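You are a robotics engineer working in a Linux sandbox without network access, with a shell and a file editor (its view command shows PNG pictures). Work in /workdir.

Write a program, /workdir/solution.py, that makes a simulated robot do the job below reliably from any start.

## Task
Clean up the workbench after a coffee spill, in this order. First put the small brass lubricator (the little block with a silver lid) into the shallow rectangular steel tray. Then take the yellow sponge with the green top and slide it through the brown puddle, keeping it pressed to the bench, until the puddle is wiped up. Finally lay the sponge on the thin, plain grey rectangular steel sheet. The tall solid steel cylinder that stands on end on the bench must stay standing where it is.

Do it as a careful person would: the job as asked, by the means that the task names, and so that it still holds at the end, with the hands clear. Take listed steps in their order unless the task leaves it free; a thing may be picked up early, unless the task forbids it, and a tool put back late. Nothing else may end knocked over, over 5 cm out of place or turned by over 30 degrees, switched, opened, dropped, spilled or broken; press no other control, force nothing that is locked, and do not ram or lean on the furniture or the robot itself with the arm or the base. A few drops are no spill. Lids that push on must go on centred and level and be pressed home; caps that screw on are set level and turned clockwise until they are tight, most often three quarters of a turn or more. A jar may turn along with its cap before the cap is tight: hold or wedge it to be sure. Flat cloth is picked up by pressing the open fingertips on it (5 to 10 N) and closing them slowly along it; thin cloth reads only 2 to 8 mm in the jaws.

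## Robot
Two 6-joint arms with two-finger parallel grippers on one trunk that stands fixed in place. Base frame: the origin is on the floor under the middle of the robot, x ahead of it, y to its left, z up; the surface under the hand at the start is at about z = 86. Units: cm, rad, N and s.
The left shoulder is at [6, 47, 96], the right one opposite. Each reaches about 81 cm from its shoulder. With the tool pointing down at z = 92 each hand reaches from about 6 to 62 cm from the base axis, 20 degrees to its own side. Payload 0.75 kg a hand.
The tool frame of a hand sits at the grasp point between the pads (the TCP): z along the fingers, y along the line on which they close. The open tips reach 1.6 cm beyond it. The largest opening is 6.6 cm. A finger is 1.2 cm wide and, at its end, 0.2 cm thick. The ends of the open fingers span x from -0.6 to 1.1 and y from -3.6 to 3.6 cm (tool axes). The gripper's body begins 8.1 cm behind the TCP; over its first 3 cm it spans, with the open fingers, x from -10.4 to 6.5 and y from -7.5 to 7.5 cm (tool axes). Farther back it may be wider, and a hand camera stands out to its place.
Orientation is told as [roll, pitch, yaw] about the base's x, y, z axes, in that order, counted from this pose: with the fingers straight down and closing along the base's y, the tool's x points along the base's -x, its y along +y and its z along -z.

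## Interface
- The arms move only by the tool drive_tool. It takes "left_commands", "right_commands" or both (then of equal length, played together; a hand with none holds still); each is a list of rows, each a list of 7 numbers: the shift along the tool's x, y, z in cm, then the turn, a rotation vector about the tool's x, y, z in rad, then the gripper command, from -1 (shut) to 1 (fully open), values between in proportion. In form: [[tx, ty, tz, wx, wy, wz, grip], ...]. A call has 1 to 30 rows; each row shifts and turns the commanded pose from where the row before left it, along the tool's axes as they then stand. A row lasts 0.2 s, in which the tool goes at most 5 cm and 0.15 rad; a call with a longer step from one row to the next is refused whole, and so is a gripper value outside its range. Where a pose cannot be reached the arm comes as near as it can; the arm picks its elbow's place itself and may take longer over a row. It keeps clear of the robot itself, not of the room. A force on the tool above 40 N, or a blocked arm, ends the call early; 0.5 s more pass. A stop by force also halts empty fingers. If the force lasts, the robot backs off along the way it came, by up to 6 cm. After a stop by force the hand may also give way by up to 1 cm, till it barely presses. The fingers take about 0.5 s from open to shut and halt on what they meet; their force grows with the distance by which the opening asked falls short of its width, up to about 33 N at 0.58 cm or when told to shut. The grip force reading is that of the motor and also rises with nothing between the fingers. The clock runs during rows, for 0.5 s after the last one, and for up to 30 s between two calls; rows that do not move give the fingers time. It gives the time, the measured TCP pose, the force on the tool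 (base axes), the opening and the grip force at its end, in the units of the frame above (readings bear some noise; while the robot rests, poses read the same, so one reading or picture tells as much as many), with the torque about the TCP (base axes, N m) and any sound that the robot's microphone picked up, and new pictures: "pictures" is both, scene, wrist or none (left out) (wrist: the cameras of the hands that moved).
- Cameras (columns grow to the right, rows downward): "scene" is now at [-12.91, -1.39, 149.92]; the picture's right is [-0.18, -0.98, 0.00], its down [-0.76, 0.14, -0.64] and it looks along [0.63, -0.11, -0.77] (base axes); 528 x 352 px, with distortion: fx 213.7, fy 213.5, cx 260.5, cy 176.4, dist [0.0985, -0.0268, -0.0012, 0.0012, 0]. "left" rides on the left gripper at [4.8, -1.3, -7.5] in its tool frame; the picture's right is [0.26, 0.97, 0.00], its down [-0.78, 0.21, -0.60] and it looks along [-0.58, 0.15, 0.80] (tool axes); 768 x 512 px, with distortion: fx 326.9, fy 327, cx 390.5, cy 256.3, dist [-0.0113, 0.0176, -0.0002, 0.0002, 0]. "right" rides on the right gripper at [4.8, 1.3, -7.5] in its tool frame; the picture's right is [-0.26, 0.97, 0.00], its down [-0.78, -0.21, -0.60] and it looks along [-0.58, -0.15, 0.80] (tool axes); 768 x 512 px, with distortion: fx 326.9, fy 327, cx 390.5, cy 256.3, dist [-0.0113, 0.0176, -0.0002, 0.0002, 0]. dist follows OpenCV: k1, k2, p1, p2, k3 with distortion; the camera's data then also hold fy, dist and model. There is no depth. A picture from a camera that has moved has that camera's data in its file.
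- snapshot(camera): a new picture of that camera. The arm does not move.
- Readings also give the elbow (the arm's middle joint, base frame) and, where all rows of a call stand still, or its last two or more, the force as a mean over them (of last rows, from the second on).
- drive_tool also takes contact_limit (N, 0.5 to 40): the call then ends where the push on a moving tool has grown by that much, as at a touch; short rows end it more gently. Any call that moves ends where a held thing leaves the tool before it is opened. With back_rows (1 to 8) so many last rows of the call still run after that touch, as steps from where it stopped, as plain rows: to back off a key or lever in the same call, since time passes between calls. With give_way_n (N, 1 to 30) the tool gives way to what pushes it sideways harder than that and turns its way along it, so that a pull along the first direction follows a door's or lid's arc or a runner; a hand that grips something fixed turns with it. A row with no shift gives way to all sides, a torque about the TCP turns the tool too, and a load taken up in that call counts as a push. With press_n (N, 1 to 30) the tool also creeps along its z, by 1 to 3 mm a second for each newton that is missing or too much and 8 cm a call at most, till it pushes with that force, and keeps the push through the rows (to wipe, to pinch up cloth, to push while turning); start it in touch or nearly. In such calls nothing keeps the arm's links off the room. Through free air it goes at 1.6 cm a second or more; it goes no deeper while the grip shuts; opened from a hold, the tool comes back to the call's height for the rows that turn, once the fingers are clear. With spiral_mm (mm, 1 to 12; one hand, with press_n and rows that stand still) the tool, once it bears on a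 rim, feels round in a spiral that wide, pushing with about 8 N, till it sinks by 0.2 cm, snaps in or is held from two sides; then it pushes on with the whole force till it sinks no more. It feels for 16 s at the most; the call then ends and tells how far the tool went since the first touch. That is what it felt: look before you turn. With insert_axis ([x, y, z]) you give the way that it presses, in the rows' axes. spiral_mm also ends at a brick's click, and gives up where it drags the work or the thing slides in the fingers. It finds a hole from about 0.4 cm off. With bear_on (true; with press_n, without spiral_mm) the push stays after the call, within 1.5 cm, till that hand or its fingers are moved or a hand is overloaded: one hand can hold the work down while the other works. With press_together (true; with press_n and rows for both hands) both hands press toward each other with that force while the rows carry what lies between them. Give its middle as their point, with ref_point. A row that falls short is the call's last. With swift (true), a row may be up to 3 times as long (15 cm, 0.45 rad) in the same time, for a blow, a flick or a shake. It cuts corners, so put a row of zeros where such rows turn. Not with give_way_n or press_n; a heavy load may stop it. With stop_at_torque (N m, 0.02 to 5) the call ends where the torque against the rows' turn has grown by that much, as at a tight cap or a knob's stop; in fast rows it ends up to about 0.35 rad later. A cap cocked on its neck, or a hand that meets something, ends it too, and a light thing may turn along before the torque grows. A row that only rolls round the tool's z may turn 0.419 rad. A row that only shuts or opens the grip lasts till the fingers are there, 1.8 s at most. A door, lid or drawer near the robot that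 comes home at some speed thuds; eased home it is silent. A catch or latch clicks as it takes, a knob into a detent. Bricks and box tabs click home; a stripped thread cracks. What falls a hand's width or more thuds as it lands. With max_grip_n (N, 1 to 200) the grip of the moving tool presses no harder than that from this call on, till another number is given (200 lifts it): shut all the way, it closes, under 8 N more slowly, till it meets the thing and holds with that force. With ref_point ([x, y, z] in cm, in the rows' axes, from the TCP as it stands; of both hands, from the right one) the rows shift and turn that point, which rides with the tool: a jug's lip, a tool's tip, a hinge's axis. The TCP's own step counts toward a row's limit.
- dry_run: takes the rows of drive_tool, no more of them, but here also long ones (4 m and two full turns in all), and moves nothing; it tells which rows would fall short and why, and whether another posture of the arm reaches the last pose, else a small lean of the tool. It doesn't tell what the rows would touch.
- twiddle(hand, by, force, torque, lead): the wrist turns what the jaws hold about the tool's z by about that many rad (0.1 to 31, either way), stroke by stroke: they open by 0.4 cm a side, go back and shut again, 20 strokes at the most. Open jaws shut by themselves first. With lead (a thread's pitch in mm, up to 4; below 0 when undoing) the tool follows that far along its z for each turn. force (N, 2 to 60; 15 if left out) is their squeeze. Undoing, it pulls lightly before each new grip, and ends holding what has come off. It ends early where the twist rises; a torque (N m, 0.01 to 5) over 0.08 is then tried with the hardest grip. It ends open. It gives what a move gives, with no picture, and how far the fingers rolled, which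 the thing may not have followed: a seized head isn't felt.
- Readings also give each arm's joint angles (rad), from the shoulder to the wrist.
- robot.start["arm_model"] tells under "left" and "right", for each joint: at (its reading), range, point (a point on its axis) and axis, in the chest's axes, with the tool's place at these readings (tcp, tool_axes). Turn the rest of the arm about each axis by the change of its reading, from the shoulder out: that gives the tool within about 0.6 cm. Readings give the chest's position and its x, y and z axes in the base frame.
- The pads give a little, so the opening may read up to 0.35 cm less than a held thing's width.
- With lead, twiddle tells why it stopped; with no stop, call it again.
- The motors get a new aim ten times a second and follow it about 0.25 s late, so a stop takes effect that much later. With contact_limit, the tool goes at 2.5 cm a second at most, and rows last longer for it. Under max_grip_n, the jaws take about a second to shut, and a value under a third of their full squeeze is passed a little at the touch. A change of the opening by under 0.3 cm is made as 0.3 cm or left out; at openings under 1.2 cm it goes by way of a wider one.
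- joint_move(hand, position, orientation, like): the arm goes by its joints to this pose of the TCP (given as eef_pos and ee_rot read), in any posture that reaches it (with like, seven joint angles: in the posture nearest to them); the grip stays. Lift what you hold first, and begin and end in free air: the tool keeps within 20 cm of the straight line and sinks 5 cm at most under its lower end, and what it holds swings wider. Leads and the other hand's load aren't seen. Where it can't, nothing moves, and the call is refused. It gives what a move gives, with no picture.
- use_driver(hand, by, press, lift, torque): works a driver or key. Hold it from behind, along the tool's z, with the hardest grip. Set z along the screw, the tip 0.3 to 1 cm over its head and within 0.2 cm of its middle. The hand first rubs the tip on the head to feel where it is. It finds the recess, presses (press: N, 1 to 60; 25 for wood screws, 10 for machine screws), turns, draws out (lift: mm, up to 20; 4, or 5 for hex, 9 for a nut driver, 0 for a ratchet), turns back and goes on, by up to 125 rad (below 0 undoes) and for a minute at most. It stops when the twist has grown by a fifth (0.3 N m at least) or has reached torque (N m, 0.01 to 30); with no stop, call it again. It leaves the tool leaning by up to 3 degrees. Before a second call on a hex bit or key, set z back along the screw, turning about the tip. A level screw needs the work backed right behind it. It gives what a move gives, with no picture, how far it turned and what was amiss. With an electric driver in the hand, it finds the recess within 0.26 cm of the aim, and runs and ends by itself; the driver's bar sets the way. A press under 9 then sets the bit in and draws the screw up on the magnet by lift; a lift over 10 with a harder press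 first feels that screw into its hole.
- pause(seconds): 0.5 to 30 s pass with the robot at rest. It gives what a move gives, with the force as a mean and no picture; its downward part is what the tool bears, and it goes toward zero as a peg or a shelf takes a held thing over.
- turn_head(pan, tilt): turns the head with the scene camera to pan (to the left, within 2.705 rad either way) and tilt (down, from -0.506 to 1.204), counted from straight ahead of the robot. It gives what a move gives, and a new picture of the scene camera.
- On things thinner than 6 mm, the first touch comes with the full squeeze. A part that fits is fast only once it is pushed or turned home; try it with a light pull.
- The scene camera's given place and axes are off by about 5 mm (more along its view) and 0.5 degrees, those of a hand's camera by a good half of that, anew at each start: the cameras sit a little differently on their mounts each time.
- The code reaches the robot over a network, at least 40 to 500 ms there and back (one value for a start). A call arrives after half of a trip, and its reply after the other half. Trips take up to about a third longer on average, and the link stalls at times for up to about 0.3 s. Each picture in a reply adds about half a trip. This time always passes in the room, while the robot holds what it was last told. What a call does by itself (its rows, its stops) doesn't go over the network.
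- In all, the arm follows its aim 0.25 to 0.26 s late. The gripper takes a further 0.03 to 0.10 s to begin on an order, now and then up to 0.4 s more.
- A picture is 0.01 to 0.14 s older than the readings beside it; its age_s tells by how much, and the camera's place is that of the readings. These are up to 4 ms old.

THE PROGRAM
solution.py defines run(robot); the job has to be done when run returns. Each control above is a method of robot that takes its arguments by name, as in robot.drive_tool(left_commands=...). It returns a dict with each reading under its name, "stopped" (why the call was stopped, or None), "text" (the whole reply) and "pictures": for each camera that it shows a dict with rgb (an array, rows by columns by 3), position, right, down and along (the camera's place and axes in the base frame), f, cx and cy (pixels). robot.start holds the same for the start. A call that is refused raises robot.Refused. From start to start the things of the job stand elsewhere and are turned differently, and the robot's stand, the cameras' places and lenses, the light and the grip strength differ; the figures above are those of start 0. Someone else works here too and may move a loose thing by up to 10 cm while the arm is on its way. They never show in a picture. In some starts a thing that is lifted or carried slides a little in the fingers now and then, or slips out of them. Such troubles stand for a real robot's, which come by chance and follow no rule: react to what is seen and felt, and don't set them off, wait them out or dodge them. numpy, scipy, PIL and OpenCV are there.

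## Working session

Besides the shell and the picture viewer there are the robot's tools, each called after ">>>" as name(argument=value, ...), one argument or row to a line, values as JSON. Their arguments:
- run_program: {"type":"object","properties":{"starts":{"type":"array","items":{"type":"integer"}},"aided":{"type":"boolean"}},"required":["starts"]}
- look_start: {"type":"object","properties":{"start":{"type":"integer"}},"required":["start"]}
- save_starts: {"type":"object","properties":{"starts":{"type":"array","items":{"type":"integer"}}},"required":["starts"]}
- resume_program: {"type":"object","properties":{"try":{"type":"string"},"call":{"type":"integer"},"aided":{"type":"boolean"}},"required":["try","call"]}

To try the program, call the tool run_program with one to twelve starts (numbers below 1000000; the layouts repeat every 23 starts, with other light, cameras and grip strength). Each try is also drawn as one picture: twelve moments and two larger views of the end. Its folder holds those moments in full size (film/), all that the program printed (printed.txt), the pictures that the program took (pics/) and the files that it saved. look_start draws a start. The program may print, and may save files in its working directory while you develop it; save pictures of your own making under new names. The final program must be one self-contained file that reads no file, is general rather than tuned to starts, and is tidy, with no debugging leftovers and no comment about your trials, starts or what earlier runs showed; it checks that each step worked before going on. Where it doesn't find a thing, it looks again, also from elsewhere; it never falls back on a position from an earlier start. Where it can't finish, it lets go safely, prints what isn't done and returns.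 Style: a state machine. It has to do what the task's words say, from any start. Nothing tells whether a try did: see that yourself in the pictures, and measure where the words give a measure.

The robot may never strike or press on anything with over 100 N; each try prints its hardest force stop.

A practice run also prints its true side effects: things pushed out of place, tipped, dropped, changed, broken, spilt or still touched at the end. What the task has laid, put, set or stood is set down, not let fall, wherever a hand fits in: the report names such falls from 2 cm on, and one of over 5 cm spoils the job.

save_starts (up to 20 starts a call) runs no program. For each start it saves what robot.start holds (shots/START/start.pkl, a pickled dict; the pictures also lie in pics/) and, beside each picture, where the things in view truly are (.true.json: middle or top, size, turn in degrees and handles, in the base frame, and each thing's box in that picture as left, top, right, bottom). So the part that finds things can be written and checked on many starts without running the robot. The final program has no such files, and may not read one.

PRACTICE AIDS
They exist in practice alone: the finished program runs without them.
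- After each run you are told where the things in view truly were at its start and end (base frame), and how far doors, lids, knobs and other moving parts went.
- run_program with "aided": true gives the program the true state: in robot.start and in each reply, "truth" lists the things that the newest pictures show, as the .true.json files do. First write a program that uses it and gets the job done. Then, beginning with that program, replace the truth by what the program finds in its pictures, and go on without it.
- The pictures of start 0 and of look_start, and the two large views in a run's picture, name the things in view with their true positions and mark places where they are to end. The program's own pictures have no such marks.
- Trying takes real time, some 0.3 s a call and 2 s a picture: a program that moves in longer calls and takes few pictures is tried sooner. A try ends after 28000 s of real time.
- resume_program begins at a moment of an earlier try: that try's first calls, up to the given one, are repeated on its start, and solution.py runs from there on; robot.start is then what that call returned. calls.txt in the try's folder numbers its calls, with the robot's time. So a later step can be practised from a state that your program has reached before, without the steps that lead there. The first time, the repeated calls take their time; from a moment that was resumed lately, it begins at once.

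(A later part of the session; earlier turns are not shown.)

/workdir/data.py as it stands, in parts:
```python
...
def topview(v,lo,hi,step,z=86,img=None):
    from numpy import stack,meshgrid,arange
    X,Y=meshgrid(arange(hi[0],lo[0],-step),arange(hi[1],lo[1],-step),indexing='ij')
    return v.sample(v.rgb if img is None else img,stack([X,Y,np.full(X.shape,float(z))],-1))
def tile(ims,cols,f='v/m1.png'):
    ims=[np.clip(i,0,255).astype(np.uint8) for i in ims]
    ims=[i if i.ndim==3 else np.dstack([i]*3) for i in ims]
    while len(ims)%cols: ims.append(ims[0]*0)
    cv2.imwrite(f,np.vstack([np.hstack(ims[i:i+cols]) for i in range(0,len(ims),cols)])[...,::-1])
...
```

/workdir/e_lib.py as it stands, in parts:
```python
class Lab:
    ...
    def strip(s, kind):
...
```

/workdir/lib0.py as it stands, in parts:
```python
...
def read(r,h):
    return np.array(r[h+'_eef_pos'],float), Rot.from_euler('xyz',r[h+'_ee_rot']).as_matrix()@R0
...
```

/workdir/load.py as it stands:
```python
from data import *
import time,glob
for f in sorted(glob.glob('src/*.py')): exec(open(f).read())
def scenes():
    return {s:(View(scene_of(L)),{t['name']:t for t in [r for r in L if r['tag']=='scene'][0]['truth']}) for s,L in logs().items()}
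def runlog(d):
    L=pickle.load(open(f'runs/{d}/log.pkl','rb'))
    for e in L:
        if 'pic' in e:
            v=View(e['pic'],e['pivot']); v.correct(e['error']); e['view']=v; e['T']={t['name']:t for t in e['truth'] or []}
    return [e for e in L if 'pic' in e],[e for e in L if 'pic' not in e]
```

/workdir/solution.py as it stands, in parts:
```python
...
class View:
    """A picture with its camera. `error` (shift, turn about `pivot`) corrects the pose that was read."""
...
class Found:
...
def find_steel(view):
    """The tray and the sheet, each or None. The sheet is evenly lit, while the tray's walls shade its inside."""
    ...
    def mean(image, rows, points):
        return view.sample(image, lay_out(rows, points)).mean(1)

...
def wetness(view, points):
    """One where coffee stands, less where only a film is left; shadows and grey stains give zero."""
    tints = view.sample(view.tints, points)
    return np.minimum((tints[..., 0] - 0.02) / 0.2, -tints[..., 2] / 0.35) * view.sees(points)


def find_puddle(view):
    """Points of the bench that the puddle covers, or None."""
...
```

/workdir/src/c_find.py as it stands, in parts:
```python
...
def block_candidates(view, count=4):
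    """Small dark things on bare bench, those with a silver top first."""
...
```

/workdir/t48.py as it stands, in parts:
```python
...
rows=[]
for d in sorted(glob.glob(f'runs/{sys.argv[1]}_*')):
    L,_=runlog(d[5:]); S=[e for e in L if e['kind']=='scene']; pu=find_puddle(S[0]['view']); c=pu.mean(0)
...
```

>>> run_program(
  starts=[230,231,232,233,234,235,236,237,238,239,240,241],
)

```text
start 230: the program ran to its end; ended at 192 s after 145 calls; force stops 0; side effects: none; picture: runs/039_start230/film.png
truly, at the start (base frame, cm): brass lubricator middle [39.1, -15.4, 87.5], turned 62.0 degrees; steel parts tray middle [55.6, -27.6, 87.1], turned -18.0 degrees; sponge middle [38.0, 23.9, 87.6]; steel tender panel middle [54.1, 16.4, 86.1], turned -90.0 degrees; steel billet middle [34.6, -42.6, 93.0], turned -75.0 degrees; 15 mm spanner middle [52.0, -4.5, 86.4], turned -88.0 degrees; new change gear middle [65.0, -10.0, 86.6], turned -90.0 degrees; sanding block middle [55.5, 29.5, 87.5], turned -2.0 degrees; top tool chest drawer middle [41.6, -29.0, 66.5], slid to 0.0 (shut 0.0, open 37.5); mesh rig crank middle [61.0, -44.1, 90.0], turned to 0.0 degrees (shut 0.0, open 360.0)
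truly, at the end (base frame, cm): brass lubricator middle [55.2, -27.5, 87.9], turned 110.0 degrees; steel parts tray middle [55.6, -27.6, 87.1], turned -18.0 degrees; sponge middle [54.3, 16.4, 87.9]; steel tender panel middle [54.1, 16.4, 86.1], turned -90.0 degrees; steel billet middle [34.6, -42.6, 93.0], turned -75.0 degrees; hammer middle [51.5, 66.0, 87.6], turned -88.0 degrees; mesh rig crank middle [61.0, -44.1, 90.0], turned to 0.0 degrees (shut 0.0, open 360.0); sanding block middle [55.5, 29.5, 87.5], turned -2.0 degrees; bronze bush middle [63.0, 47.0, 88.2], slid to 0.0 (shut 0.0, open 1.3); gear with a started bush middle [63.0, 47.0, 87.0], turned -90.0 degrees; bronze bush middle [63.0, 38.0, 88.2], slid to 0.0 (shut 0.0, open 1.3); gear with a started bush middle [63.0, 38.0, 87.0], turned -90.0 degrees; spoke's cross strip middle [63.0, 59.0, 86.4], turned to 0.0 degrees (shut 0.0, open 360.0); spoke with an unset rivet middle [63.0, 59.0, 86.5], turned -85.0 degrees
truly, parts that move: top tool chest drawer slides from 0 (shut) to 375 (open) mm: 0 at the start, 0 to 0 on the way, 0 at the end; mesh rig crank turns from 0 (shut) to 360 (open) degrees: 0 at the start, 0 to 0 on the way, 0 at the end; bronze bush slides from 0 (shut) to 13 (open) mm: 0 at the start, 0 to 0 on the way, 0 at the end; spoke's cross strip turns from 0 (shut) to 360 (open) degrees: 0 at the start, 0 to 0 on the way, 0 at the end; second tool chest drawer slides from 0 (shut) to 375 (open) mm: 0 at the start, 0 to 0 on the way, 0 at the end; pump ram slides from 0 (shut) to 32 (open) mm: 0 at the start, 0 to 0 on the way, 0 at the end; test pump lever turns from 0 (shut) to 40 (open) degrees: -0 at the start, -0 to -0 on the way, -0 at the end; let-off valve turns from 0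 (shut) to 90 (open) degrees: 0 at the start, 0 to 0 on the way, 0 at the end
take_block: the lubricator is gone

start 231: the program ran to its end; ended at 237 s after 161 calls; force stops 0; side effects: none; picture: runs/039_start231/film.png
truly, at the start (base frame, cm): brass lubricator middle [30.2, -11.0, 87.5], turned -165.0 degrees; steel parts tray middle [45.4, -21.7, 87.1], turned -177.0 degrees; sponge middle [33.7, 17.5, 87.6]; steel tender panel middle [51.1, 16.1, 86.1], turned -176.0 degrees; steel billet middle [45.1, -44.6, 93.0], turned -54.0 degrees; 15 mm spanner middle [52.0, -4.5, 86.4], turned -88.0 degrees; new change gear middle [65.0, -10.0, 86.6], turned -90.0 degrees; sanding block middle [55.5, 29.5, 87.5], turned -2.0 degrees; top tool chest drawer middle [41.6, -29.0, 66.5], slid to 0.0 (shut 0.0, open 37.5); mesh rig crank middle [61.0, -44.1, 90.0], turned to 0.0 degrees (shut 0.0, open 360.0)
truly, at the end (base frame, cm): brass lubricator middle [44.9, -21.7, 87.9], turned 123.0 degrees; steel parts tray middle [45.4, -21.7, 87.1], turned -177.0 degrees; sponge middle [52.1, 16.1, 87.9]; steel tender panel middle [51.1, 16.1, 86.1], turned -176.0 degrees; steel billet middle [45.1, -44.6, 93.0], turned -54.0 degrees; hammer middle [51.5, 66.0, 87.6], turned -88.0 degrees; mesh rig crank middle [61.0, -44.1, 90.0], turned to 0.0 degrees (shut 0.0, open 360.0); sanding block middle [55.5, 29.5, 87.5], turned -2.0 degrees; bronze bush middle [63.0, 47.0, 88.2], slid to 0.0 (shut 0.0, open 1.3); gear with a started bush middle [63.0, 47.0, 87.0], turned -90.0 degrees; bronze bush middle [63.0, 38.0, 88.2], slid to 0.0 (shut 0.0, open 1.3); gear with a started bush middle [63.0, 38.0, 87.0], turned -90.0 degrees; spoke's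 cross strip middle [63.0, 59.0, 86.4], turned to 0.0 degrees (shut 0.0, open 360.0); spoke with an unset rivet middle [63.0, 59.0, 86.5], turned -85.0 degrees
truly, parts that move: top tool chest drawer slides from 0 (shut) to 375 (open) mm: 0 at the start, 0 to 0 on the way, 0 at the end; mesh rig crank turns from 0 (shut) to 360 (open) degrees: 0 at the start, 0 to 0 on the way, 0 at the end; bronze bush slides from 0 (shut) to 13 (open) mm: 0 at the start, 0 to 0 on the way, 0 at the end; spoke's cross strip turns from 0 (shut) to 360 (open) degrees: 0 at the start, 0 to 0 on the way, 0 at the end; second tool chest drawer slides from 0 (shut) to 375 (open) mm: 0 at the start, 0 to 0 on the way, 0 at the end; pump ram slides from 0 (shut) to 32 (open) mm: 0 at the start, 0 to 0 on the way, 0 at the end; bath timer turns from 0 (shut) to 180 (open) degrees: 0 at the start, 0 to 0 on the way, 0 at the end
take_block: the lubricator is gone

start 232: the program ran to its end; ended at 258 s after 212 calls; force stops 0; side effects: none; picture: runs/039_start232/film.png
truly, at the start (base frame, cm): brass lubricator middle [36.3, -16.3, 87.5], turned 15.0 degrees; steel parts tray middle [57.4, -32.7, 87.1], turned 40.0 degrees; sponge middle [44.1, 19.7, 87.6]; steel tender panel middle [57.1, 10.1, 86.1], turned 93.0 degrees; steel billet middle [46.7, -49.4, 93.0], turned -120.0 degrees; 15 mm spanner middle [57.0, -9.5, 86.4], turned -88.0 degrees; sanding block middle [60.5, 24.5, 87.5], turned -2.0 degrees; new change gear middle [70.0, -15.0, 86.6], turned -90.0 degrees
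truly, at the end (base frame, cm): brass lubricator middle [57.1, -32.9, 87.9], turned -74.0 degrees; steel parts tray middle [57.4, -32.7, 87.1], turned 40.0 degrees; sponge middle [56.9, 12.1, 87.9]; steel tender panel middle [57.1, 10.1, 86.1], turned 92.0 degrees; steel billet middle [46.7, -49.4, 93.0], turned -120.0 degrees; hammer middle [56.5, 61.0, 87.6], turned -88.0 degrees; mesh rig crank middle [66.0, -49.1, 90.0], turned to 0.0 degrees (shut 0.0, open 360.0); bronze bush middle [68.0, 42.0, 88.2], slid to 0.0 (shut 0.0, open 1.3); drilled steel strake middle [60.2, 70.8, 86.4], turned -88.0 degrees; gear with a started bush middle [68.0, 42.0, 87.0], turned -90.0 degrees; spoke's cross strip middle [68.0, 54.0, 86.4], turned to 0.0 degrees (shut 0.0, open 360.0)
truly, parts that move: spoke's cross strip turns from 0 (shut) to 360 (open) degrees: 0 at the start, 0 to 0 on the way, 0 at the end; mesh rig crank turns from 0 (shut) to 360 (open) degrees: 0 at the start, 0 to 0 on the way, 0 at the end; bronze bush slides from 0 (shut) to 13 (open) mm: 0 at the start, 0 to 0 on the way, 0 at the end; top tool chest drawer slides from 0 (shut) to 375 (open) mm: 0 at the start, 0 to 0 on the way, 0 at the end; second tool chest drawer slides from 0 (shut) to 375 (open) mm: 0 at the start, 0 to 0 on the way, 0 at the end; pump ram slides from 0 (shut) to 32 (open) mm: 0 at the start, 0 to 0 on the way, 0 at the end; test pump lever turns from 0 (shut) to 40 (open) degrees: -0 at the start, -0 to -0 on the way, -0 at the end; let-off valve turns from 0 (shut) to 90 (open) degrees: 0 at the start, 0 to 0 on the way, 0 at the end

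start 233: the program ran to its end; ended at 204 s after 170 calls; force stops 0; side effects: none; picture: runs/039_start233/film.png
truly, at the start (base frame, cm): brass lubricator middle [35.3, -12.0, 87.5], turned -34.0 degrees; steel parts tray middle [59.5, -31.8, 87.1], turned 53.0 degrees; sponge middle [29.0, 8.6, 87.6]; steel tender panel middle [51.3, 13.1, 86.1], turned 4.0 degrees; steel billet middle [46.4, -49.7, 93.0], turned 176.0 degrees; 15 mm spanner middle [52.0, -9.5, 86.4], turned -88.0 degrees; sanding block middle [55.5, 24.5, 87.5], turned -2.0 degrees; new change gear middle [65.0, -15.0, 86.6], turned -90.0 degrees; oily eccentric middle [68.0, 7.0, 86.8], turned -40.0 degrees; top tool chest drawer middle [41.6, -34.0, 66.5], slid to 0.0 (shut 0.0, open 37.5)
truly, at the end (base frame, cm): brass lubricator middle [58.7, -31.6, 87.6], turned -16.0 degrees; steel parts tray middle [59.5, -31.8, 87.1], turned 53.0 degrees; sponge middle [50.5, 13.3, 87.9]; steel tender panel middle [51.3, 13.1, 86.1], turned 4.0 degrees; steel billet middle [46.4, -49.7, 93.0], turned 176.0 degrees; hammer middle [51.5, 61.0, 87.6], turned -88.0 degrees; mesh rig crank middle [61.0, -49.1, 90.0], turned to 0.0 degrees (shut 0.0, open 360.0); bronze bush middle [63.0, 42.0, 88.2], slid to 0.0 (shut 0.0, open 1.3); gear with a started bush middle [63.0, 42.0, 87.0], turned -90.0 degrees; spoke's cross strip middle [63.0, 54.0, 86.4], turned to 0.0 degrees (shut 0.0, open 360.0); spoke with an unset rivet middle [63.0, 54.0, 86.5], turned -85.0 degrees; sanding block middle [55.5, 24.5, 87.5], turned -2.0 degrees; bronze bush middle [63.0, 33.0, 88.2], slid to 0.0 (shut 0.0, open 1.3); drilled steel strake middle [55.2, 70.8, 86.4], turned -88.0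 degrees; gear with a started bush middle [63.0, 33.0, 87.0], turned -90.0 degrees; drilled steel strake middle [58.6, 71.4, 86.4], turned -90.0 degrees
truly, parts that move: top tool chest drawer slides from 0 (shut) to 375 (open) mm: 0 at the start, 0 to 0 on the way, 0 at the end; spoke's cross strip turns from 0 (shut) to 360 (open) degrees: 0 at the start, 0 to 0 on the way, 0 at the end; bronze bush slides from 0 (shut) to 13 (open) mm: 0 at the start, 0 to 0 on the way, 0 at the end; mesh rig crank turns from 0 (shut) to 360 (open) degrees: 0 at the start, 0 to 0 on the way, 0 at the end; second tool chest drawer slides from 0 (shut) to 375 (open) mm: 0 at the start, 0 to 0 on the way, 0 at the end; pump ram slides from 0 (shut) to 32 (open) mm: 0 at the start, 0 to 0 on the way, 0 at the end; test pump lever turns from 0 (shut) to 40 (open) degrees: -0 at the start, -0 to -0 on the way, -0 at the end; let-off valve turns from 0 (shut) to 90 (open) degrees: 0 at the start, 0 to 0 on the way, 0 at the end
put_block: the right arm stopped: stopped in row 4 (right hand): the held thing left the tool; the commanded pose is now the measured one

start 234: the program ran to its end; ended at 250 s after 164 calls; force stops 0; side effects: none; picture: runs/039_start234/film.png
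truly, at the start (base frame, cm): brass lubricator middle [38.1, -3.5, 87.5], turned 2.0 degrees; steel parts tray middle [51.6, -21.2, 87.1], turned -82.0 degrees; sponge middle [44.1, 32.9, 87.6]; steel tender panel middle [55.0, 19.0, 86.1], turned -90.0 degrees; steel billet middle [33.4, -39.1, 93.0], turned 112.0 degrees; 15 mm spanner middle [52.0, 0.5, 86.4], turned -88.0 degrees; sanding block middle [55.5, 34.5, 87.5], turned -2.0 degrees; new change gear middle [65.0, -5.0, 86.6], turned -90.0 degrees
truly, at the end (base frame, cm): brass lubricator middle [52.2, -21.6, 87.9], turned -61.0 degrees; steel parts tray middle [51.6, -21.2, 87.1], turned -82.0 degrees; sponge middle [55.9, 19.5, 87.9]; steel tender panel middle [55.0, 19.0, 86.1], turned -90.0 degrees; steel billet middle [33.4, -39.1, 93.0], turned 112.0 degrees; hammer middle [51.5, 71.0, 87.6], turned -88.0 degrees; sanding block middle [55.5, 34.5, 87.5], turned -2.0 degrees; mesh rig crank middle [61.0, -39.1, 90.0], turned to 0.0 degrees (shut 0.0, open 360.0); bronze bush middle [63.0, 43.0, 88.2], slid to 0.0 (shut 0.0, open 1.3); bronze bush middle [63.0, 52.0, 88.2], slid to 0.0 (shut 0.0, open 1.3); gear with a started bush middle [63.0, 43.0, 87.0], turned -90.0 degrees; gear with a started bush middle [63.0, 52.0, 87.0], turned -90.0 degrees; ink pad middle [41.0, -80.0, 86.8], turned -90.0 degrees
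truly, parts that move: bronze bush slides from 0 (shut) to 13 (open) mm: 0 at the start, 0 to 0 on the way, 0 at the end; mesh rig crank turns from 0 (shut) to 360 (open) degrees: 0 at the start, 0 to 0 on the way, 0 at the end; spoke's cross strip turns from 0 (shut) to 360 (open) degrees: 0 at the start, 0 to 0 on the way, 0 at the end; top tool chest drawer slides from 0 (shut) to 375 (open) mm: 0 at the start, 0 to 0 on the way, 0 at the end; second tool chest drawer slides from 0 (shut) to 375 (open) mm: 0 at the start, 0 to 0 on the way, 0 at the end; pump ram slides from 0 (shut) to 32 (open) mm: 0 at the start, 0 to 0 on the way, 0 at the end; test pump lever turns from 0 (shut) to 40 (open) degrees: -0 at the start, -0 to -0 on the way, -0 at the end; let-off valve turns from 0 (shut) to 90 (open) degrees: 0 at the start, 0 to 0 on the way, 0 at the end

start 235: the program ran to its end; ended at 218 s after 167 calls; force stops 0; side effects: none; picture: runs/039_start235/film.png
truly, at the start (base frame, cm): brass lubricator middle [34.0, -12.3, 87.5], turned 76.0 degrees; steel parts tray middle [58.5, -26.1, 87.1], turned 168.0 degrees; sponge middle [34.5, 20.4, 87.6]; steel tender panel middle [52.7, 21.1, 86.1], turned -8.0 degrees; steel billet middle [40.7, -29.3, 93.0], turned 19.0 degrees; 15 mm spanner middle [52.0, 0.5, 86.4], turned -88.0 degrees; sanding block middle [55.5, 34.5, 87.5], turned -2.0 degrees; new change gear middle [65.0, -5.0, 86.6], turned -90.0 degrees
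truly, at the end (base frame, cm): brass lubricator middle [57.9, -25.9, 87.9], turned 112.0 degrees; steel parts tray middle [58.5, -26.1, 87.1], turned 168.0 degrees; sponge middle [53.0, 21.9, 87.9]; steel tender panel middle [52.7, 21.1, 86.1], turned -8.0 degrees; steel billet middle [40.7, -29.3, 93.0], turned 19.0 degrees; hammer middle [51.5, 71.0, 87.6], turned -88.0 degrees; sanding block middle [55.5, 34.5, 87.5], turned -2.0 degrees; mesh rig crank middle [61.0, -39.1, 90.0], turned to 0.0 degrees (shut 0.0, open 360.0); bronze bush middle [63.0, 52.0, 88.2], slid to 0.0 (shut 0.0, open 1.3); bronze bush middle [63.0, 43.0, 88.2], slid to 0.0 (shut 0.0, open 1.3); gear with a started bush middle [63.0, 52.0, 87.0], turned -90.0 degrees; gear with a started bush middle [63.0, 43.0, 87.0], turned -90.0 degrees; spoke's cross strip middle [63.0, 64.0, 86.4], turned to 0.0 degrees (shut 0.0, open 360.0); ink pad middle [41.0, -80.0, 86.8], turned -90.0 degrees; spoke with an unset rivet middle [63.0, 64.0, 86.5], turned -85.0 degrees
truly, parts that move: bronze bush slides from 0 (shut) to 13 (open) mm: 0 at the start, 0 to 0 on the way, 0 at the end; mesh rig crank turns from 0 (shut) to 360 (open) degrees: 0 at the start, 0 to 0 on the way, 0 at the end; spoke's cross strip turns from 0 (shut) to 360 (open) degrees: 0 at the start, 0 to 0 on the way, 0 at the end; top tool chest drawer slides from 0 (shut) to 375 (open) mm: 0 at the start, 0 to 0 on the way, 0 at the end; second tool chest drawer slides from 0 (shut) to 375 (open) mm: 0 at the start, 0 to 0 on the way, 0 at the end; pump ram slides from 0 (shut) to 32 (open) mm: 0 at the start, 0 to 0 on the way, 0 at the end; test pump lever turns from 0 (shut) to 40 (open) degrees: -0 at the start, -0 to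 -0 on the way, -0 at the end; let-off valve turns from 0 (shut) to 90 (open) degrees: 0 at the start, 0 to 0 on the way, 0 at the end

start 236: the program ran to its end; ended at 215 s after 161 calls; force stops 0; side effects: none; picture: runs/039_start236/film.png
truly, at the start (base frame, cm): brass lubricator middle [30.6, -5.3, 87.5], turned 14.0 degrees; steel parts tray middle [44.8, -25.9, 87.1], turned -11.0 degrees; sponge middle [34.6, 31.0, 87.6]; steel tender panel middle [56.9, 21.2, 86.1], turned 85.0 degrees; steel billet middle [43.7, -38.1, 93.0], turned 138.0 degrees; 15 mm spanner middle [52.0, 0.5, 86.4], turned -88.0 degrees; sanding block middle [55.5, 34.5, 87.5], turned -2.0 degrees; oily eccentric middle [68.0, 17.0, 86.8], turned -40.0 degrees; sooty clack valve middle [68.4, 26.2, 87.8], turned -60.0 degrees; new change gear middle [65.0, -5.0, 86.6], turned -90.0 degrees
truly, at the end (base frame, cm): brass lubricator middle [43.9, -25.0, 87.6], turned -177.0 degrees; steel parts tray middle [44.8, -25.9, 87.1], turned -11.0 degrees; sponge middle [57.0, 22.0, 87.9]; steel tender panel middle [56.9, 21.2, 86.1], turned 85.0 degrees; steel billet middle [43.7, -38.1, 93.0], turned 138.0 degrees; hammer middle [51.5, 71.0, 87.6], turned -88.0 degrees; sanding block middle [55.5, 34.5, 87.5], turned -2.0 degrees; mesh rig crank middle [61.0, -39.1, 90.0], turned to 0.0 degrees (shut 0.0, open 360.0); bronze bush middle [63.0, 43.0, 88.2], slid to 0.0 (shut 0.0, open 1.3); bronze bush middle [63.0, 52.0, 88.2], slid to 0.0 (shut 0.0, open 1.3); gear with a started bush middle [63.0, 43.0, 87.0], turned -90.0 degrees; gear with a started bush middle [63.0, 52.0, 87.0], turned -90.0 degrees; ink pad middle [41.0, -80.0, 86.8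], turned -90.0 degrees
truly, parts that move: bronze bush slides from 0 (shut) to 13 (open) mm: 0 at the start, 0 to 0 on the way, 0 at the end; spoke's cross strip turns from 0 (shut) to 360 (open) degrees: 0 at the start, 0 to 0 on the way, 0 at the end; mesh rig crank turns from 0 (shut) to 360 (open) degrees: 0 at the start, 0 to 0 on the way, 0 at the end; top tool chest drawer slides from 0 (shut) to 375 (open) mm: 0 at the start, 0 to 0 on the way, 0 at the end; second tool chest drawer slides from 0 (shut) to 375 (open) mm: 0 at the start, 0 to 0 on the way, 0 at the end; pump ram slides from 0 (shut) to 32 (open) mm: 0 at the start, 0 to 0 on the way, 0 at the end; test pump lever turns from 0 (shut) to 40 (open) degrees: -0 at the start, -0 to -0 on the way, -0 at the end; bath timer turns from 0 (shut) to 180 (open) degrees: 0 at the start, 0 to 0 on the way, 0 at the end
put_block: the right arm stopped: stopped in row 4 (right hand): the held thing left the tool; the commanded pose is now the measured one

start 237: the program ran to its end; ended at 164 s after 138 calls; force stops 0; side effects: none; picture: runs/039_start237/film.png
truly, at the start (base frame, cm): brass lubricator middle [28.0, -0.8, 87.5], turned -120.0 degrees; steel parts tray middle [60.6, -25.0, 87.1], turned -176.0 degrees; sponge middle [30.1, 27.0, 87.6]; steel tender panel middle [52.7, 18.2, 86.1], turned -1.0 degrees; steel billet middle [36.7, -27.4, 93.0], turned -23.0 degrees; 15 mm spanner middle [52.0, -4.5, 86.4], turned -88.0 degrees; sanding block middle [55.5, 29.5, 87.5], turned -2.0 degrees; new change gear middle [65.0, -10.0, 86.6], turned -90.0 degrees
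truly, at the end (base frame, cm): brass lubricator middle [58.8, -24.9, 87.9], turned 113.0 degrees; steel parts tray middle [60.6, -25.0, 87.1], turned -176.0 degrees; sponge middle [53.3, 18.5, 87.9]; steel tender panel middle [52.7, 18.2, 86.1], turned -1.0 degrees; steel billet middle [36.7, -27.4, 93.0], turned -23.0 degrees; hammer middle [51.5, 66.0, 87.6], turned -88.0 degrees; mesh rig crank middle [61.0, -44.1, 90.0], turned to 0.0 degrees (shut 0.0, open 360.0); sanding block middle [55.5, 29.5, 87.5], turned -2.0 degrees; bronze bush middle [63.0, 47.0, 88.2], slid to 0.0 (shut 0.0, open 1.3); gear with a started bush middle [63.0, 47.0, 87.0], turned -90.0 degrees; bronze bush middle [63.0, 38.0, 88.2], slid to 0.0 (shut 0.0, open 1.3); gear with a started bush middle [63.0, 38.0, 87.0], turned -90.0 degrees; spoke's cross strip middle [63.0, 59.0, 86.4], turned to 0.0 degrees (shut 0.0, open 360.0); spoke with an unset rivet middle [63.0, 59.0, 86.5], turned -85.0 degrees
truly, parts that move: bronze bush slides from 0 (shut) to 13 (open) mm: 0 at the start, 0 to 0 on the way, 0 at the end; spoke's cross strip turns from 0 (shut) to 360 (open) degrees: 0 at the start, 0 to 0 on the way, 0 at the end; mesh rig crank turns from 0 (shut) to 360 (open) degrees: 0 at the start, 0 to 0 on the way, 0 at the end; top tool chest drawer slides from 0 (shut) to 375 (open) mm: 0 at the start, 0 to 0 on the way, 0 at the end; bath timer turns from 0 (shut) to 180 (open) degrees: 0 at the start, 0 to 0 on the way, 0 at the end; pump ram slides from 0 (shut) to 32 (open) mm: 0 at the start, 0 to 0 on the way, 0 at the end; test pump lever turns from 0 (shut) to 40 (open) degrees: -0 at the start, -0 to -0 on the way, -0 at the end; let-off valve turns from 0 (shut) to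 90 (open) degrees: 0 at the start, 0 to 0 on the way, 0 at the end

start 238: the program ran to its end; ended at 196 s after 142 calls; force stops 0; side effects: none; picture: runs/039_start238/film.png
truly, at the start (base frame, cm): brass lubricator middle [34.8, -4.4, 87.5], turned 23.0 degrees; steel parts tray middle [45.1, -29.0, 87.1], turned -127.0 degrees; sponge middle [41.9, 22.0, 87.6]; steel tender panel middle [55.0, 14.0, 86.1], turned -90.0 degrees; steel billet middle [58.9, -35.4, 93.0], turned 89.0 degrees; 15 mm spanner middle [52.0, -4.5, 86.4], turned -88.0 degrees; new change gear middle [65.0, -10.0, 86.6], turned -90.0 degrees; sanding block middle [55.5, 29.5, 87.5], turned -2.0 degrees; top tool chest drawer middle [41.6, -29.0, 66.5], slid to 0.0 (shut 0.0, open 37.5)
truly, at the end (base frame, cm): brass lubricator middle [45.3, -29.3, 87.9], turned -32.0 degrees; steel parts tray middle [45.1, -29.0, 87.1], turned -127.0 degrees; sponge middle [54.7, 14.5, 87.9]; steel tender panel middle [55.0, 14.0, 86.1], turned -90.0 degrees; steel billet middle [58.9, -35.4, 93.0], turned 89.0 degrees; hammer middle [51.5, 66.0, 87.6], turned -88.0 degrees; mesh rig crank middle [61.0, -44.1, 90.0], turned to 0.0 degrees (shut 0.0, open 360.0); sanding block middle [55.5, 29.5, 87.5], turned -2.0 degrees; bronze bush middle [63.0, 47.0, 88.2], slid to 0.0 (shut 0.0, open 1.3); gear with a started bush middle [63.0, 47.0, 87.0], turned -90.0 degrees; bronze bush middle [63.0, 38.0, 88.2], slid to 0.0 (shut 0.0, open 1.3); gear with a started bush middle [63.0, 38.0, 87.0], turned -90.0 degrees; spoke's cross strip middle [63.0, 59.0, 86.4], turned to 0.0 degrees (shut 0.0, open 360.0); spoke with an unset rivet middle [63.0, 59.0, 86.5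], turned -85.0 degrees
truly, parts that move: top tool chest drawer slides from 0 (shut) to 375 (open) mm: 0 at the start, 0 to 0 on the way, 0 at the end; bronze bush slides from 0 (shut) to 13 (open) mm: 0 at the start, 0 to 0 on the way, 0 at the end; spoke's cross strip turns from 0 (shut) to 360 (open) degrees: 0 at the start, 0 to 0 on the way, 0 at the end; mesh rig crank turns from 0 (shut) to 360 (open) degrees: 0 at the start, 0 to 0 on the way, 0 at the end; second tool chest drawer slides from 0 (shut) to 375 (open) mm: 0 at the start, 0 to 0 on the way, 0 at the end; pump ram slides from 0 (shut) to 32 (open) mm: 0 at the start, 0 to 0 on the way, 0 at the end; test pump lever turns from 0 (shut) to 40 (open) degrees: -0 at the start, -0 to -0 on the way, -0 at the end; bath timer turns from 0 (shut) to 180 (open) degrees: 0 at the start, 0 to 0 on the way, 0 at the end

start 239: the program ran to its end; ended at 205 s after 156 calls; force stops 0; side effects: none; picture: runs/039_start239/film.png
truly, at the start (base frame, cm): brass lubricator middle [41.0, 4.8, 87.5], turned -24.0 degrees; steel parts tray middle [49.4, -17.0, 87.1], turned 177.0 degrees; sponge middle [39.0, 29.7, 87.6]; steel tender panel middle [55.0, 25.3, 86.1], turned -96.0 degrees; steel billet middle [36.3, -30.0, 93.0], turned 0.0 degrees; 15 mm spanner middle [52.0, 5.5, 86.4], turned -88.0 degrees; sanding block middle [55.5, 39.5, 87.5], turned -2.0 degrees; new change gear middle [65.0, 0.0, 86.6], turned -90.0 degrees; top tool chest drawer middle [41.6, -19.0, 66.5], slid to 0.0 (shut 0.0, open 37.5)
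truly, at the end (base frame, cm): brass lubricator middle [49.9, -17.1, 87.9], turned -102.0 degrees; steel parts tray middle [49.4, -17.0, 87.1], turned 177.0 degrees; sponge middle [55.6, 25.3, 87.9]; steel tender panel middle [55.1, 25.3, 86.1], turned -96.0 degrees; steel billet middle [36.3, -30.0, 93.0], turned 0.0 degrees; sanding block middle [55.5, 39.5, 87.5], turned -2.0 degrees; hammer middle [51.5, 76.0, 87.6], turned -88.0 degrees; mesh rig crank middle [61.0, -34.1, 90.0], turned to 0.0 degrees (shut 0.0, open 360.0); ink pad middle [41.0, -75.0, 86.8], turned -90.0 degrees; bronze bush middle [63.0, 48.0, 88.2], slid to 0.0 (shut 0.0, open 1.3); gear with a started bush middle [63.0, 48.0, 87.0], turned -90.0 degrees; bronze bush middle [63.0, 57.0, 88.2], slid to 0.0 (shut 0.0, open 1.3); gear with a started bush middle [63.0, 57.0, 87.0], turned -90.0 degrees
truly, parts that move: top tool chest drawer slides from 0 (shut) to 375 (open) mm: 0 at the start, 0 to 0 on the way, 0 at the end; bronze bush slides from 0 (shut) to 13 (open) mm: 0 at the start, 0 to 0 on the way, 0 at the end; mesh rig crank turns from 0 (shut) to 360 (open) degrees: 0 at the start, 0 to 0 on the way, 0 at the end; bath timer turns from 0 (shut) to 180 (open) degrees: 0 at the start, 0 to 0 on the way, 0 at the end; second tool chest drawer slides from 0 (shut) to 375 (open) mm: 0 at the start, 0 to 0 on the way, 0 at the end; pump ram slides from 0 (shut) to 32 (open) mm: 0 at the start, 0 to 0 on the way, 0 at the end; test pump lever turns from 0 (shut) to 40 (open) degrees: -0 at the start, -0 to -0 on the way, -0 at the end; bath lid turns from 0 (shut) to 105 (open) degrees: -0 at the start, -0 to -0 on the way, -0 at the end

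start 240: the program ran to its end; ended at 166 s after 138 calls; force stops 0; side effects: none; picture: runs/039_start240/film.png
truly, at the start (base frame, cm): brass lubricator middle [32.8, -13.2, 87.5], turned 150.0 degrees; steel parts tray middle [47.9, -30.8, 87.1], turned -168.0 degrees; sponge middle [43.8, 16.9, 87.6]; steel tender panel middle [55.0, 9.0, 86.1], turned -90.0 degrees; steel billet middle [37.7, -44.0, 93.0], turned 38.0 degrees; 15 mm spanner middle [52.0, -9.5, 86.4], turned -88.0 degrees; sanding block middle [55.5, 24.5, 87.5], turned -2.0 degrees; oily eccentric middle [68.0, 7.0, 86.8], turned -40.0 degrees
truly, at the end (base frame, cm): brass lubricator middle [48.3, -31.3, 87.9], turned 109.0 degrees; steel parts tray middle [47.9, -30.8, 87.1], turned -168.0 degrees; sponge middle [54.5, 10.5, 87.9]; steel tender panel middle [55.0, 9.0, 86.1], turned -90.0 degrees; steel billet middle [37.7, -44.0, 93.0], turned 38.0 degrees; hammer middle [51.5, 61.0, 87.6], turned -88.0 degrees; mesh rig crank middle [61.0, -49.1, 90.0], turned to 0.0 degrees (shut 0.0, open 360.0); bronze bush middle [63.0, 42.0, 88.2], slid to 0.0 (shut 0.0, open 1.3); drilled steel strake middle [55.2, 70.8, 86.4], turned -88.0 degrees; spoke's cross strip middle [63.0, 54.0, 86.4], turned to 0.0 degrees (shut 0.0, open 360.0); gear with a started bush middle [63.0, 42.0, 87.0], turned -90.0 degrees; spoke with an unset rivet middle [63.0, 54.0, 86.5], turned -85.0 degrees; sanding block middle [55.5, 24.5, 87.5], turned -2.0 degrees; bronze bush middle [63.0, 33.0, 88.2], slid to 0.0 (shut 0.0, open 1.3); offcut tin middle [41.0, 84.0, 88.8], turned -90.0 degrees; drilled steel strake middle [58.6, 71.4, 86.4], turned -90.0 degrees
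truly, parts that move: spoke's cross strip turns from 0 (shut) to 360 (open) degrees: 0 at the start, 0 to 0 on the way, 0 at the end; bronze bush slides from 0 (shut) to 13 (open) mm: 0 at the start, 0 to 0 on the way, 0 at the end; mesh rig crank turns from 0 (shut) to 360 (open) degrees: 0 at the start, 0 to 0 on the way, 0 at the end; top tool chest drawer slides from 0 (shut) to 375 (open) mm: 0 at the start, 0 to 0 on the way, 0 at the end; second tool chest drawer slides from 0 (shut) to 375 (open) mm: 0 at the start, 0 to 0 on the way, 0 at the end; pump ram slides from 0 (shut) to 32 (open) mm: 0 at the start, 0 to 0 on the way, 0 at the end; test pump lever turns from 0 (shut) to 40 (open) degrees: -0 at the start, -0 to -0 on the way, -0 at the end; bath timer turns from 0 (shut) to 180 (open) degrees: 0 at the start, 0 to 0 on the way, 0 at the end

start 241: the program ran to its end; ended at 258 s after 176 calls; force stops 0; side effects: none; picture: runs/039_start241/film.png
truly, at the start (base frame, cm): brass lubricator middle [41.4, -5.8, 87.5], turned 2.0 degrees; steel parts tray middle [55.9, -23.4, 87.1], turned -126.0 degrees; sponge middle [38.1, 23.6, 87.6]; steel tender panel middle [54.0, 18.5, 86.1], turned -2.0 degrees; steel billet middle [43.0, -22.8, 93.0], turned 69.0 degrees; 15 mm spanner middle [52.0, 0.5, 86.4], turned -88.0 degrees; mesh rig crank middle [61.0, -39.1, 90.0], turned to 0.0 degrees (shut 0.0, open 360.0); new change gear middle [65.0, -5.0, 86.6], turned -90.0 degrees; top tool chest drawer middle [41.6, -24.0, 66.5], slid to 0.0 (shut 0.0, open 37.5); sanding block middle [55.5, 34.5, 87.5], turned -2.0 degrees
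truly, at the end (base frame, cm): brass lubricator middle [58.9, -21.6, 87.9], turned -87.0 degrees; steel parts tray middle [55.9, -23.4, 87.1], turned -126.0 degrees; sponge middle [54.4, 19.4, 87.9]; steel tender panel middle [54.0, 18.5, 86.1], turned -2.0 degrees; steel billet middle [43.0, -22.8, 93.0], turned 69.0 degrees; hammer middle [51.5, 71.0, 87.6], turned -88.0 degrees; sanding block middle [55.5, 34.5, 87.5], turned -2.0 degrees; mesh rig crank middle [61.0, -39.1, 90.0], turned to 0.0 degrees (shut 0.0, open 360.0); bronze bush middle [63.0, 43.0, 88.2], slid to 0.0 (shut 0.0, open 1.3); bronze bush middle [63.0, 52.0, 88.2], slid to 0.0 (shut 0.0, open 1.3); gear with a started bush middle [63.0, 43.0, 87.0], turned -90.0 degrees; gear with a started bush middle [63.0, 52.0, 87.0], turned -90.0 degrees; ink pad middle [41.0, -80.0, 86.8], turned -90.0 degrees
truly, parts that move: mesh rig crank turns from 0 (shut) to 360 (open) degrees: 0 at the start, 0 to 0 on the way, 0 at the end; top tool chest drawer slides from 0 (shut) to 375 (open) mm: 0 at the start, 0 to 0 on the way, 0 at the end; bronze bush slides from 0 (shut) to 13 (open) mm: 0 at the start, 0 to 0 on the way, 0 at the end; spoke's cross strip turns from 0 (shut) to 360 (open) degrees: 0 at the start, 0 to 0 on the way, 0 at the end; second tool chest drawer slides from 0 (shut) to 375 (open) mm: 0 at the start, 0 to 0 on the way, 0 at the end; pump ram slides from 0 (shut) to 32 (open) mm: 0 at the start, 0 to 0 on the way, 0 at the end; test pump lever turns from 0 (shut) to 40 (open) degrees: -0 at the start, -0 to -0 on the way, -0 at the end; let-off valve turns from 0 (shut) to 90 (open) degrees: 0 at the start, 0 to 0 on the way, 0 at the end
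```

```bash
cd /workdir && md5sum solution.py && cat > t50.py <<'EOF'
exec(open('load.py').read())
import sys,json
def pic(f):
    p=json.load(open(f[:-4]+'.json')); p['rgb']=cv2.imread(f)[...,::-1].copy(); return View(p)
cols=[]
for d in sorted(glob.glob(f'runs/{sys.argv[1]}_*')):
    fs=sorted(glob.glob(d+'/pics/*_scene.png')); a,b=pic(fs[1]),pic(fs[-1])
    pu=find_puddle(a); c=pu.mean(0); tray,sheet=find_steel(a)
    crop=lambda v,c,r,z=86: topview(v,c[:2]-r,c[:2]+r+1,2*r/100,z)[:100,:100]
    col=np.ascontiguousarray(np.clip(np.vstack([crop(a,c,9),crop(b,c,9),crop(b,tray.centre,11,87),crop(b,sheet.centre,11,87)]),0,255).astype(np.uint8))
    cv2.putText(col,d.split('start')[1],(2,12),0,0.45,(255,255,255),1); cols.append(col)
    w0,w=wetness(a,pu),wetness(b,pu)
    print(d[9:],'area %.0f cm2, wetness before median %.2f, after max %.2f'%(len(pu)*.16,np.median(w0),w.max()),'|',open(d+'/printed.txt').read().strip()[:60])
tile(cols,len(cols))
EOF
python t50.py 039
```

```text
ae60f17735a564dd5f622c8c8776a0b4  solution.py
start230 area 61 cm2, wetness before median 1.20, after max -0.01 | take_block: the lubricator is gone
start231 area 64 cm2, wetness before median 1.09, after max -0.03 | take_block: the lubricator is gone
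start232 area 59 cm2, wetness before median 1.17, after max -0.05 | 
start233 area 59 cm2, wetness before median 1.12, after max 0.01 | put_block: the right arm stopped: stopped in row 4 (right ha
start234 area 62 cm2, wetness before median 1.18, after max -0.03 | 
start235 area 63 cm2, wetness before median 1.16, after max -0.02 | 
start236 area 63 cm2, wetness before median 1.32, after max -0.02 | put_block: the right arm stopped: stopped in row 4 (right ha
start237 area 63 cm2, wetness before median 1.15, after max -0.02 | 
start238 area 60 cm2, wetness before median 1.18, after max -0.04 | 
start239 area 66 cm2, wetness before median 1.11, after max 0.01 | 
start240 area 60 cm2, wetness before median 1.12, after max -0.04 | 
start241 area 64 cm2, wetness before median 1.14, after max -0.03 | 
```

View /workdir/v/m1.png

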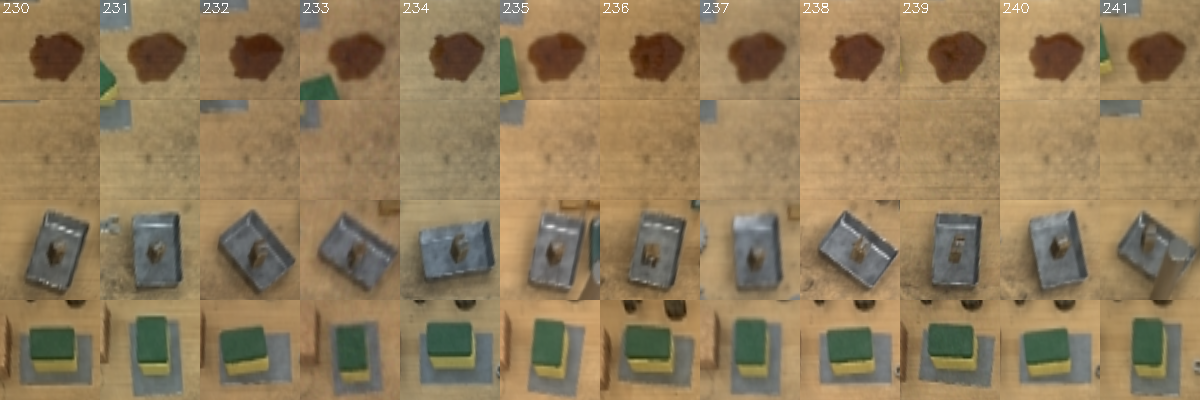

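```bash
cd /workdir && for s in 233 236; do echo == $s; ls runs/039_start$s/pics | grep png | tr '\n' ' ' | cut -c1-420; echo; sed -n 14,30p runs/039_start$s/calls.txt | tr '\n' ';'; echo; done
```

```text
== 233
000_left.png 000_right.png 000_scene.png 004_scene.png 006_right.png 011_right.png 015_right.png 033_scene.png 035_right.png 040_right.png 042_right.png 061_right.png 080_right.png 083_scene.png 085_left.png 088_left.png 090_left.png 098_left.png 101_left.png 104_left.png 106_left.png 110_left.png 112_left.png 115_left.png 117_left.png 119_left.png 121_left.png 169_scene.png 189_left.png 195_scene.png 

14 22.9 s drive_tool;15 23.7 s drive_tool;16 24.7 s drive_tool;17 25.7 s drive_tool;18 26.6 s drive_tool;19 28.8 s drive_tool;20 29.8 s drive_tool;21 30.8 s drive_tool;22 31.8 s drive_tool;23 33.8 s drive_tool;24 36.1 s drive_tool;25 37.1 s drive_tool;26 40.5 s drive_tool;27 41.6 s turn_head;28 45.5 s drive_tool;29 45.6 s snapshot;30 49.5 s drive_tool;
== 236
000_left.png 000_right.png 000_scene.png 004_scene.png 006_right.png 009_right.png 012_right.png 033_scene.png 035_right.png 038_right.png 040_right.png 057_right.png 078_right.png 080_scene.png 082_left.png 085_left.png 087_left.png 095_left.png 098_left.png 101_left.png 103_left.png 105_left.png 162_scene.png 180_left.png 186_scene.png 

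14 24.2 s drive_tool;15 25.0 s drive_tool;16 26.1 s drive_tool;17 27.1 s drive_tool;18 29.4 s drive_tool;19 30.4 s drive_tool;20 31.5 s drive_tool;21 32.5 s drive_tool;22 34.0 s drive_tool;23 35.9 s drive_tool;24 38.5 s drive_tool;25 39.6 s drive_tool;26 43.5 s drive_tool;27 44.6 s turn_head;28 48.6 s drive_tool;29 48.7 s snapshot;30 51.5 s drive_tool;
```

```bash
cd /workdir && python - <<'EOF'
import cv2,glob,numpy as np
def im(f,t):
    i=cv2.resize(cv2.imread(f),(384,256),interpolation=cv2.INTER_AREA); cv2.putText(i,t,(4,16),0,0.55,(0,255,255),2); return i
rows=[]
for s,ns in ((233,('015','042','080')),(236,('012','040','078'))):
    rows.append(np.hstack([im(f'runs/039_start{s}/pics/{n}_right.png',f'{s} {n}') for n in ns]))
cv2.imwrite('v/m2.png',np.vstack(rows))
exec(open('load.py').read())
import json
def pic(f):
    p=json.load(open(f[:-4]+'.json')); p['rgb']=cv2.imread(f)[...,::-1].copy(); return View(p)
out=[]
for s in (230,231):
    fs=sorted(glob.glob(f'runs/039_start{s}/pics/*_scene.png'))[1:3]
    for f in fs:
        v=pic(f); print(s,f[-13:],block_candidates(v,1)[0].centre)
        t=np.ascontiguousarray(np.clip(topview(v,(20,-30),(52,8),0.15),0,255).astype(np.uint8)); cv2.putText(t,f'{s} {f[-13:-10]}',(4,16),0,0.55,(255,255,0),2); out.append(t)
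tile(out,4,'v/m3.png')
EOF
```

```text
230 004_scene.png [ 39.5 -16.   87.5]
230 014_scene.png [ 32.  -11.   87.5]
231 004_scene.png [ 30.  -10.5  87.5]
231 013_scene.png [ 28.5 -19.   87.5]
```

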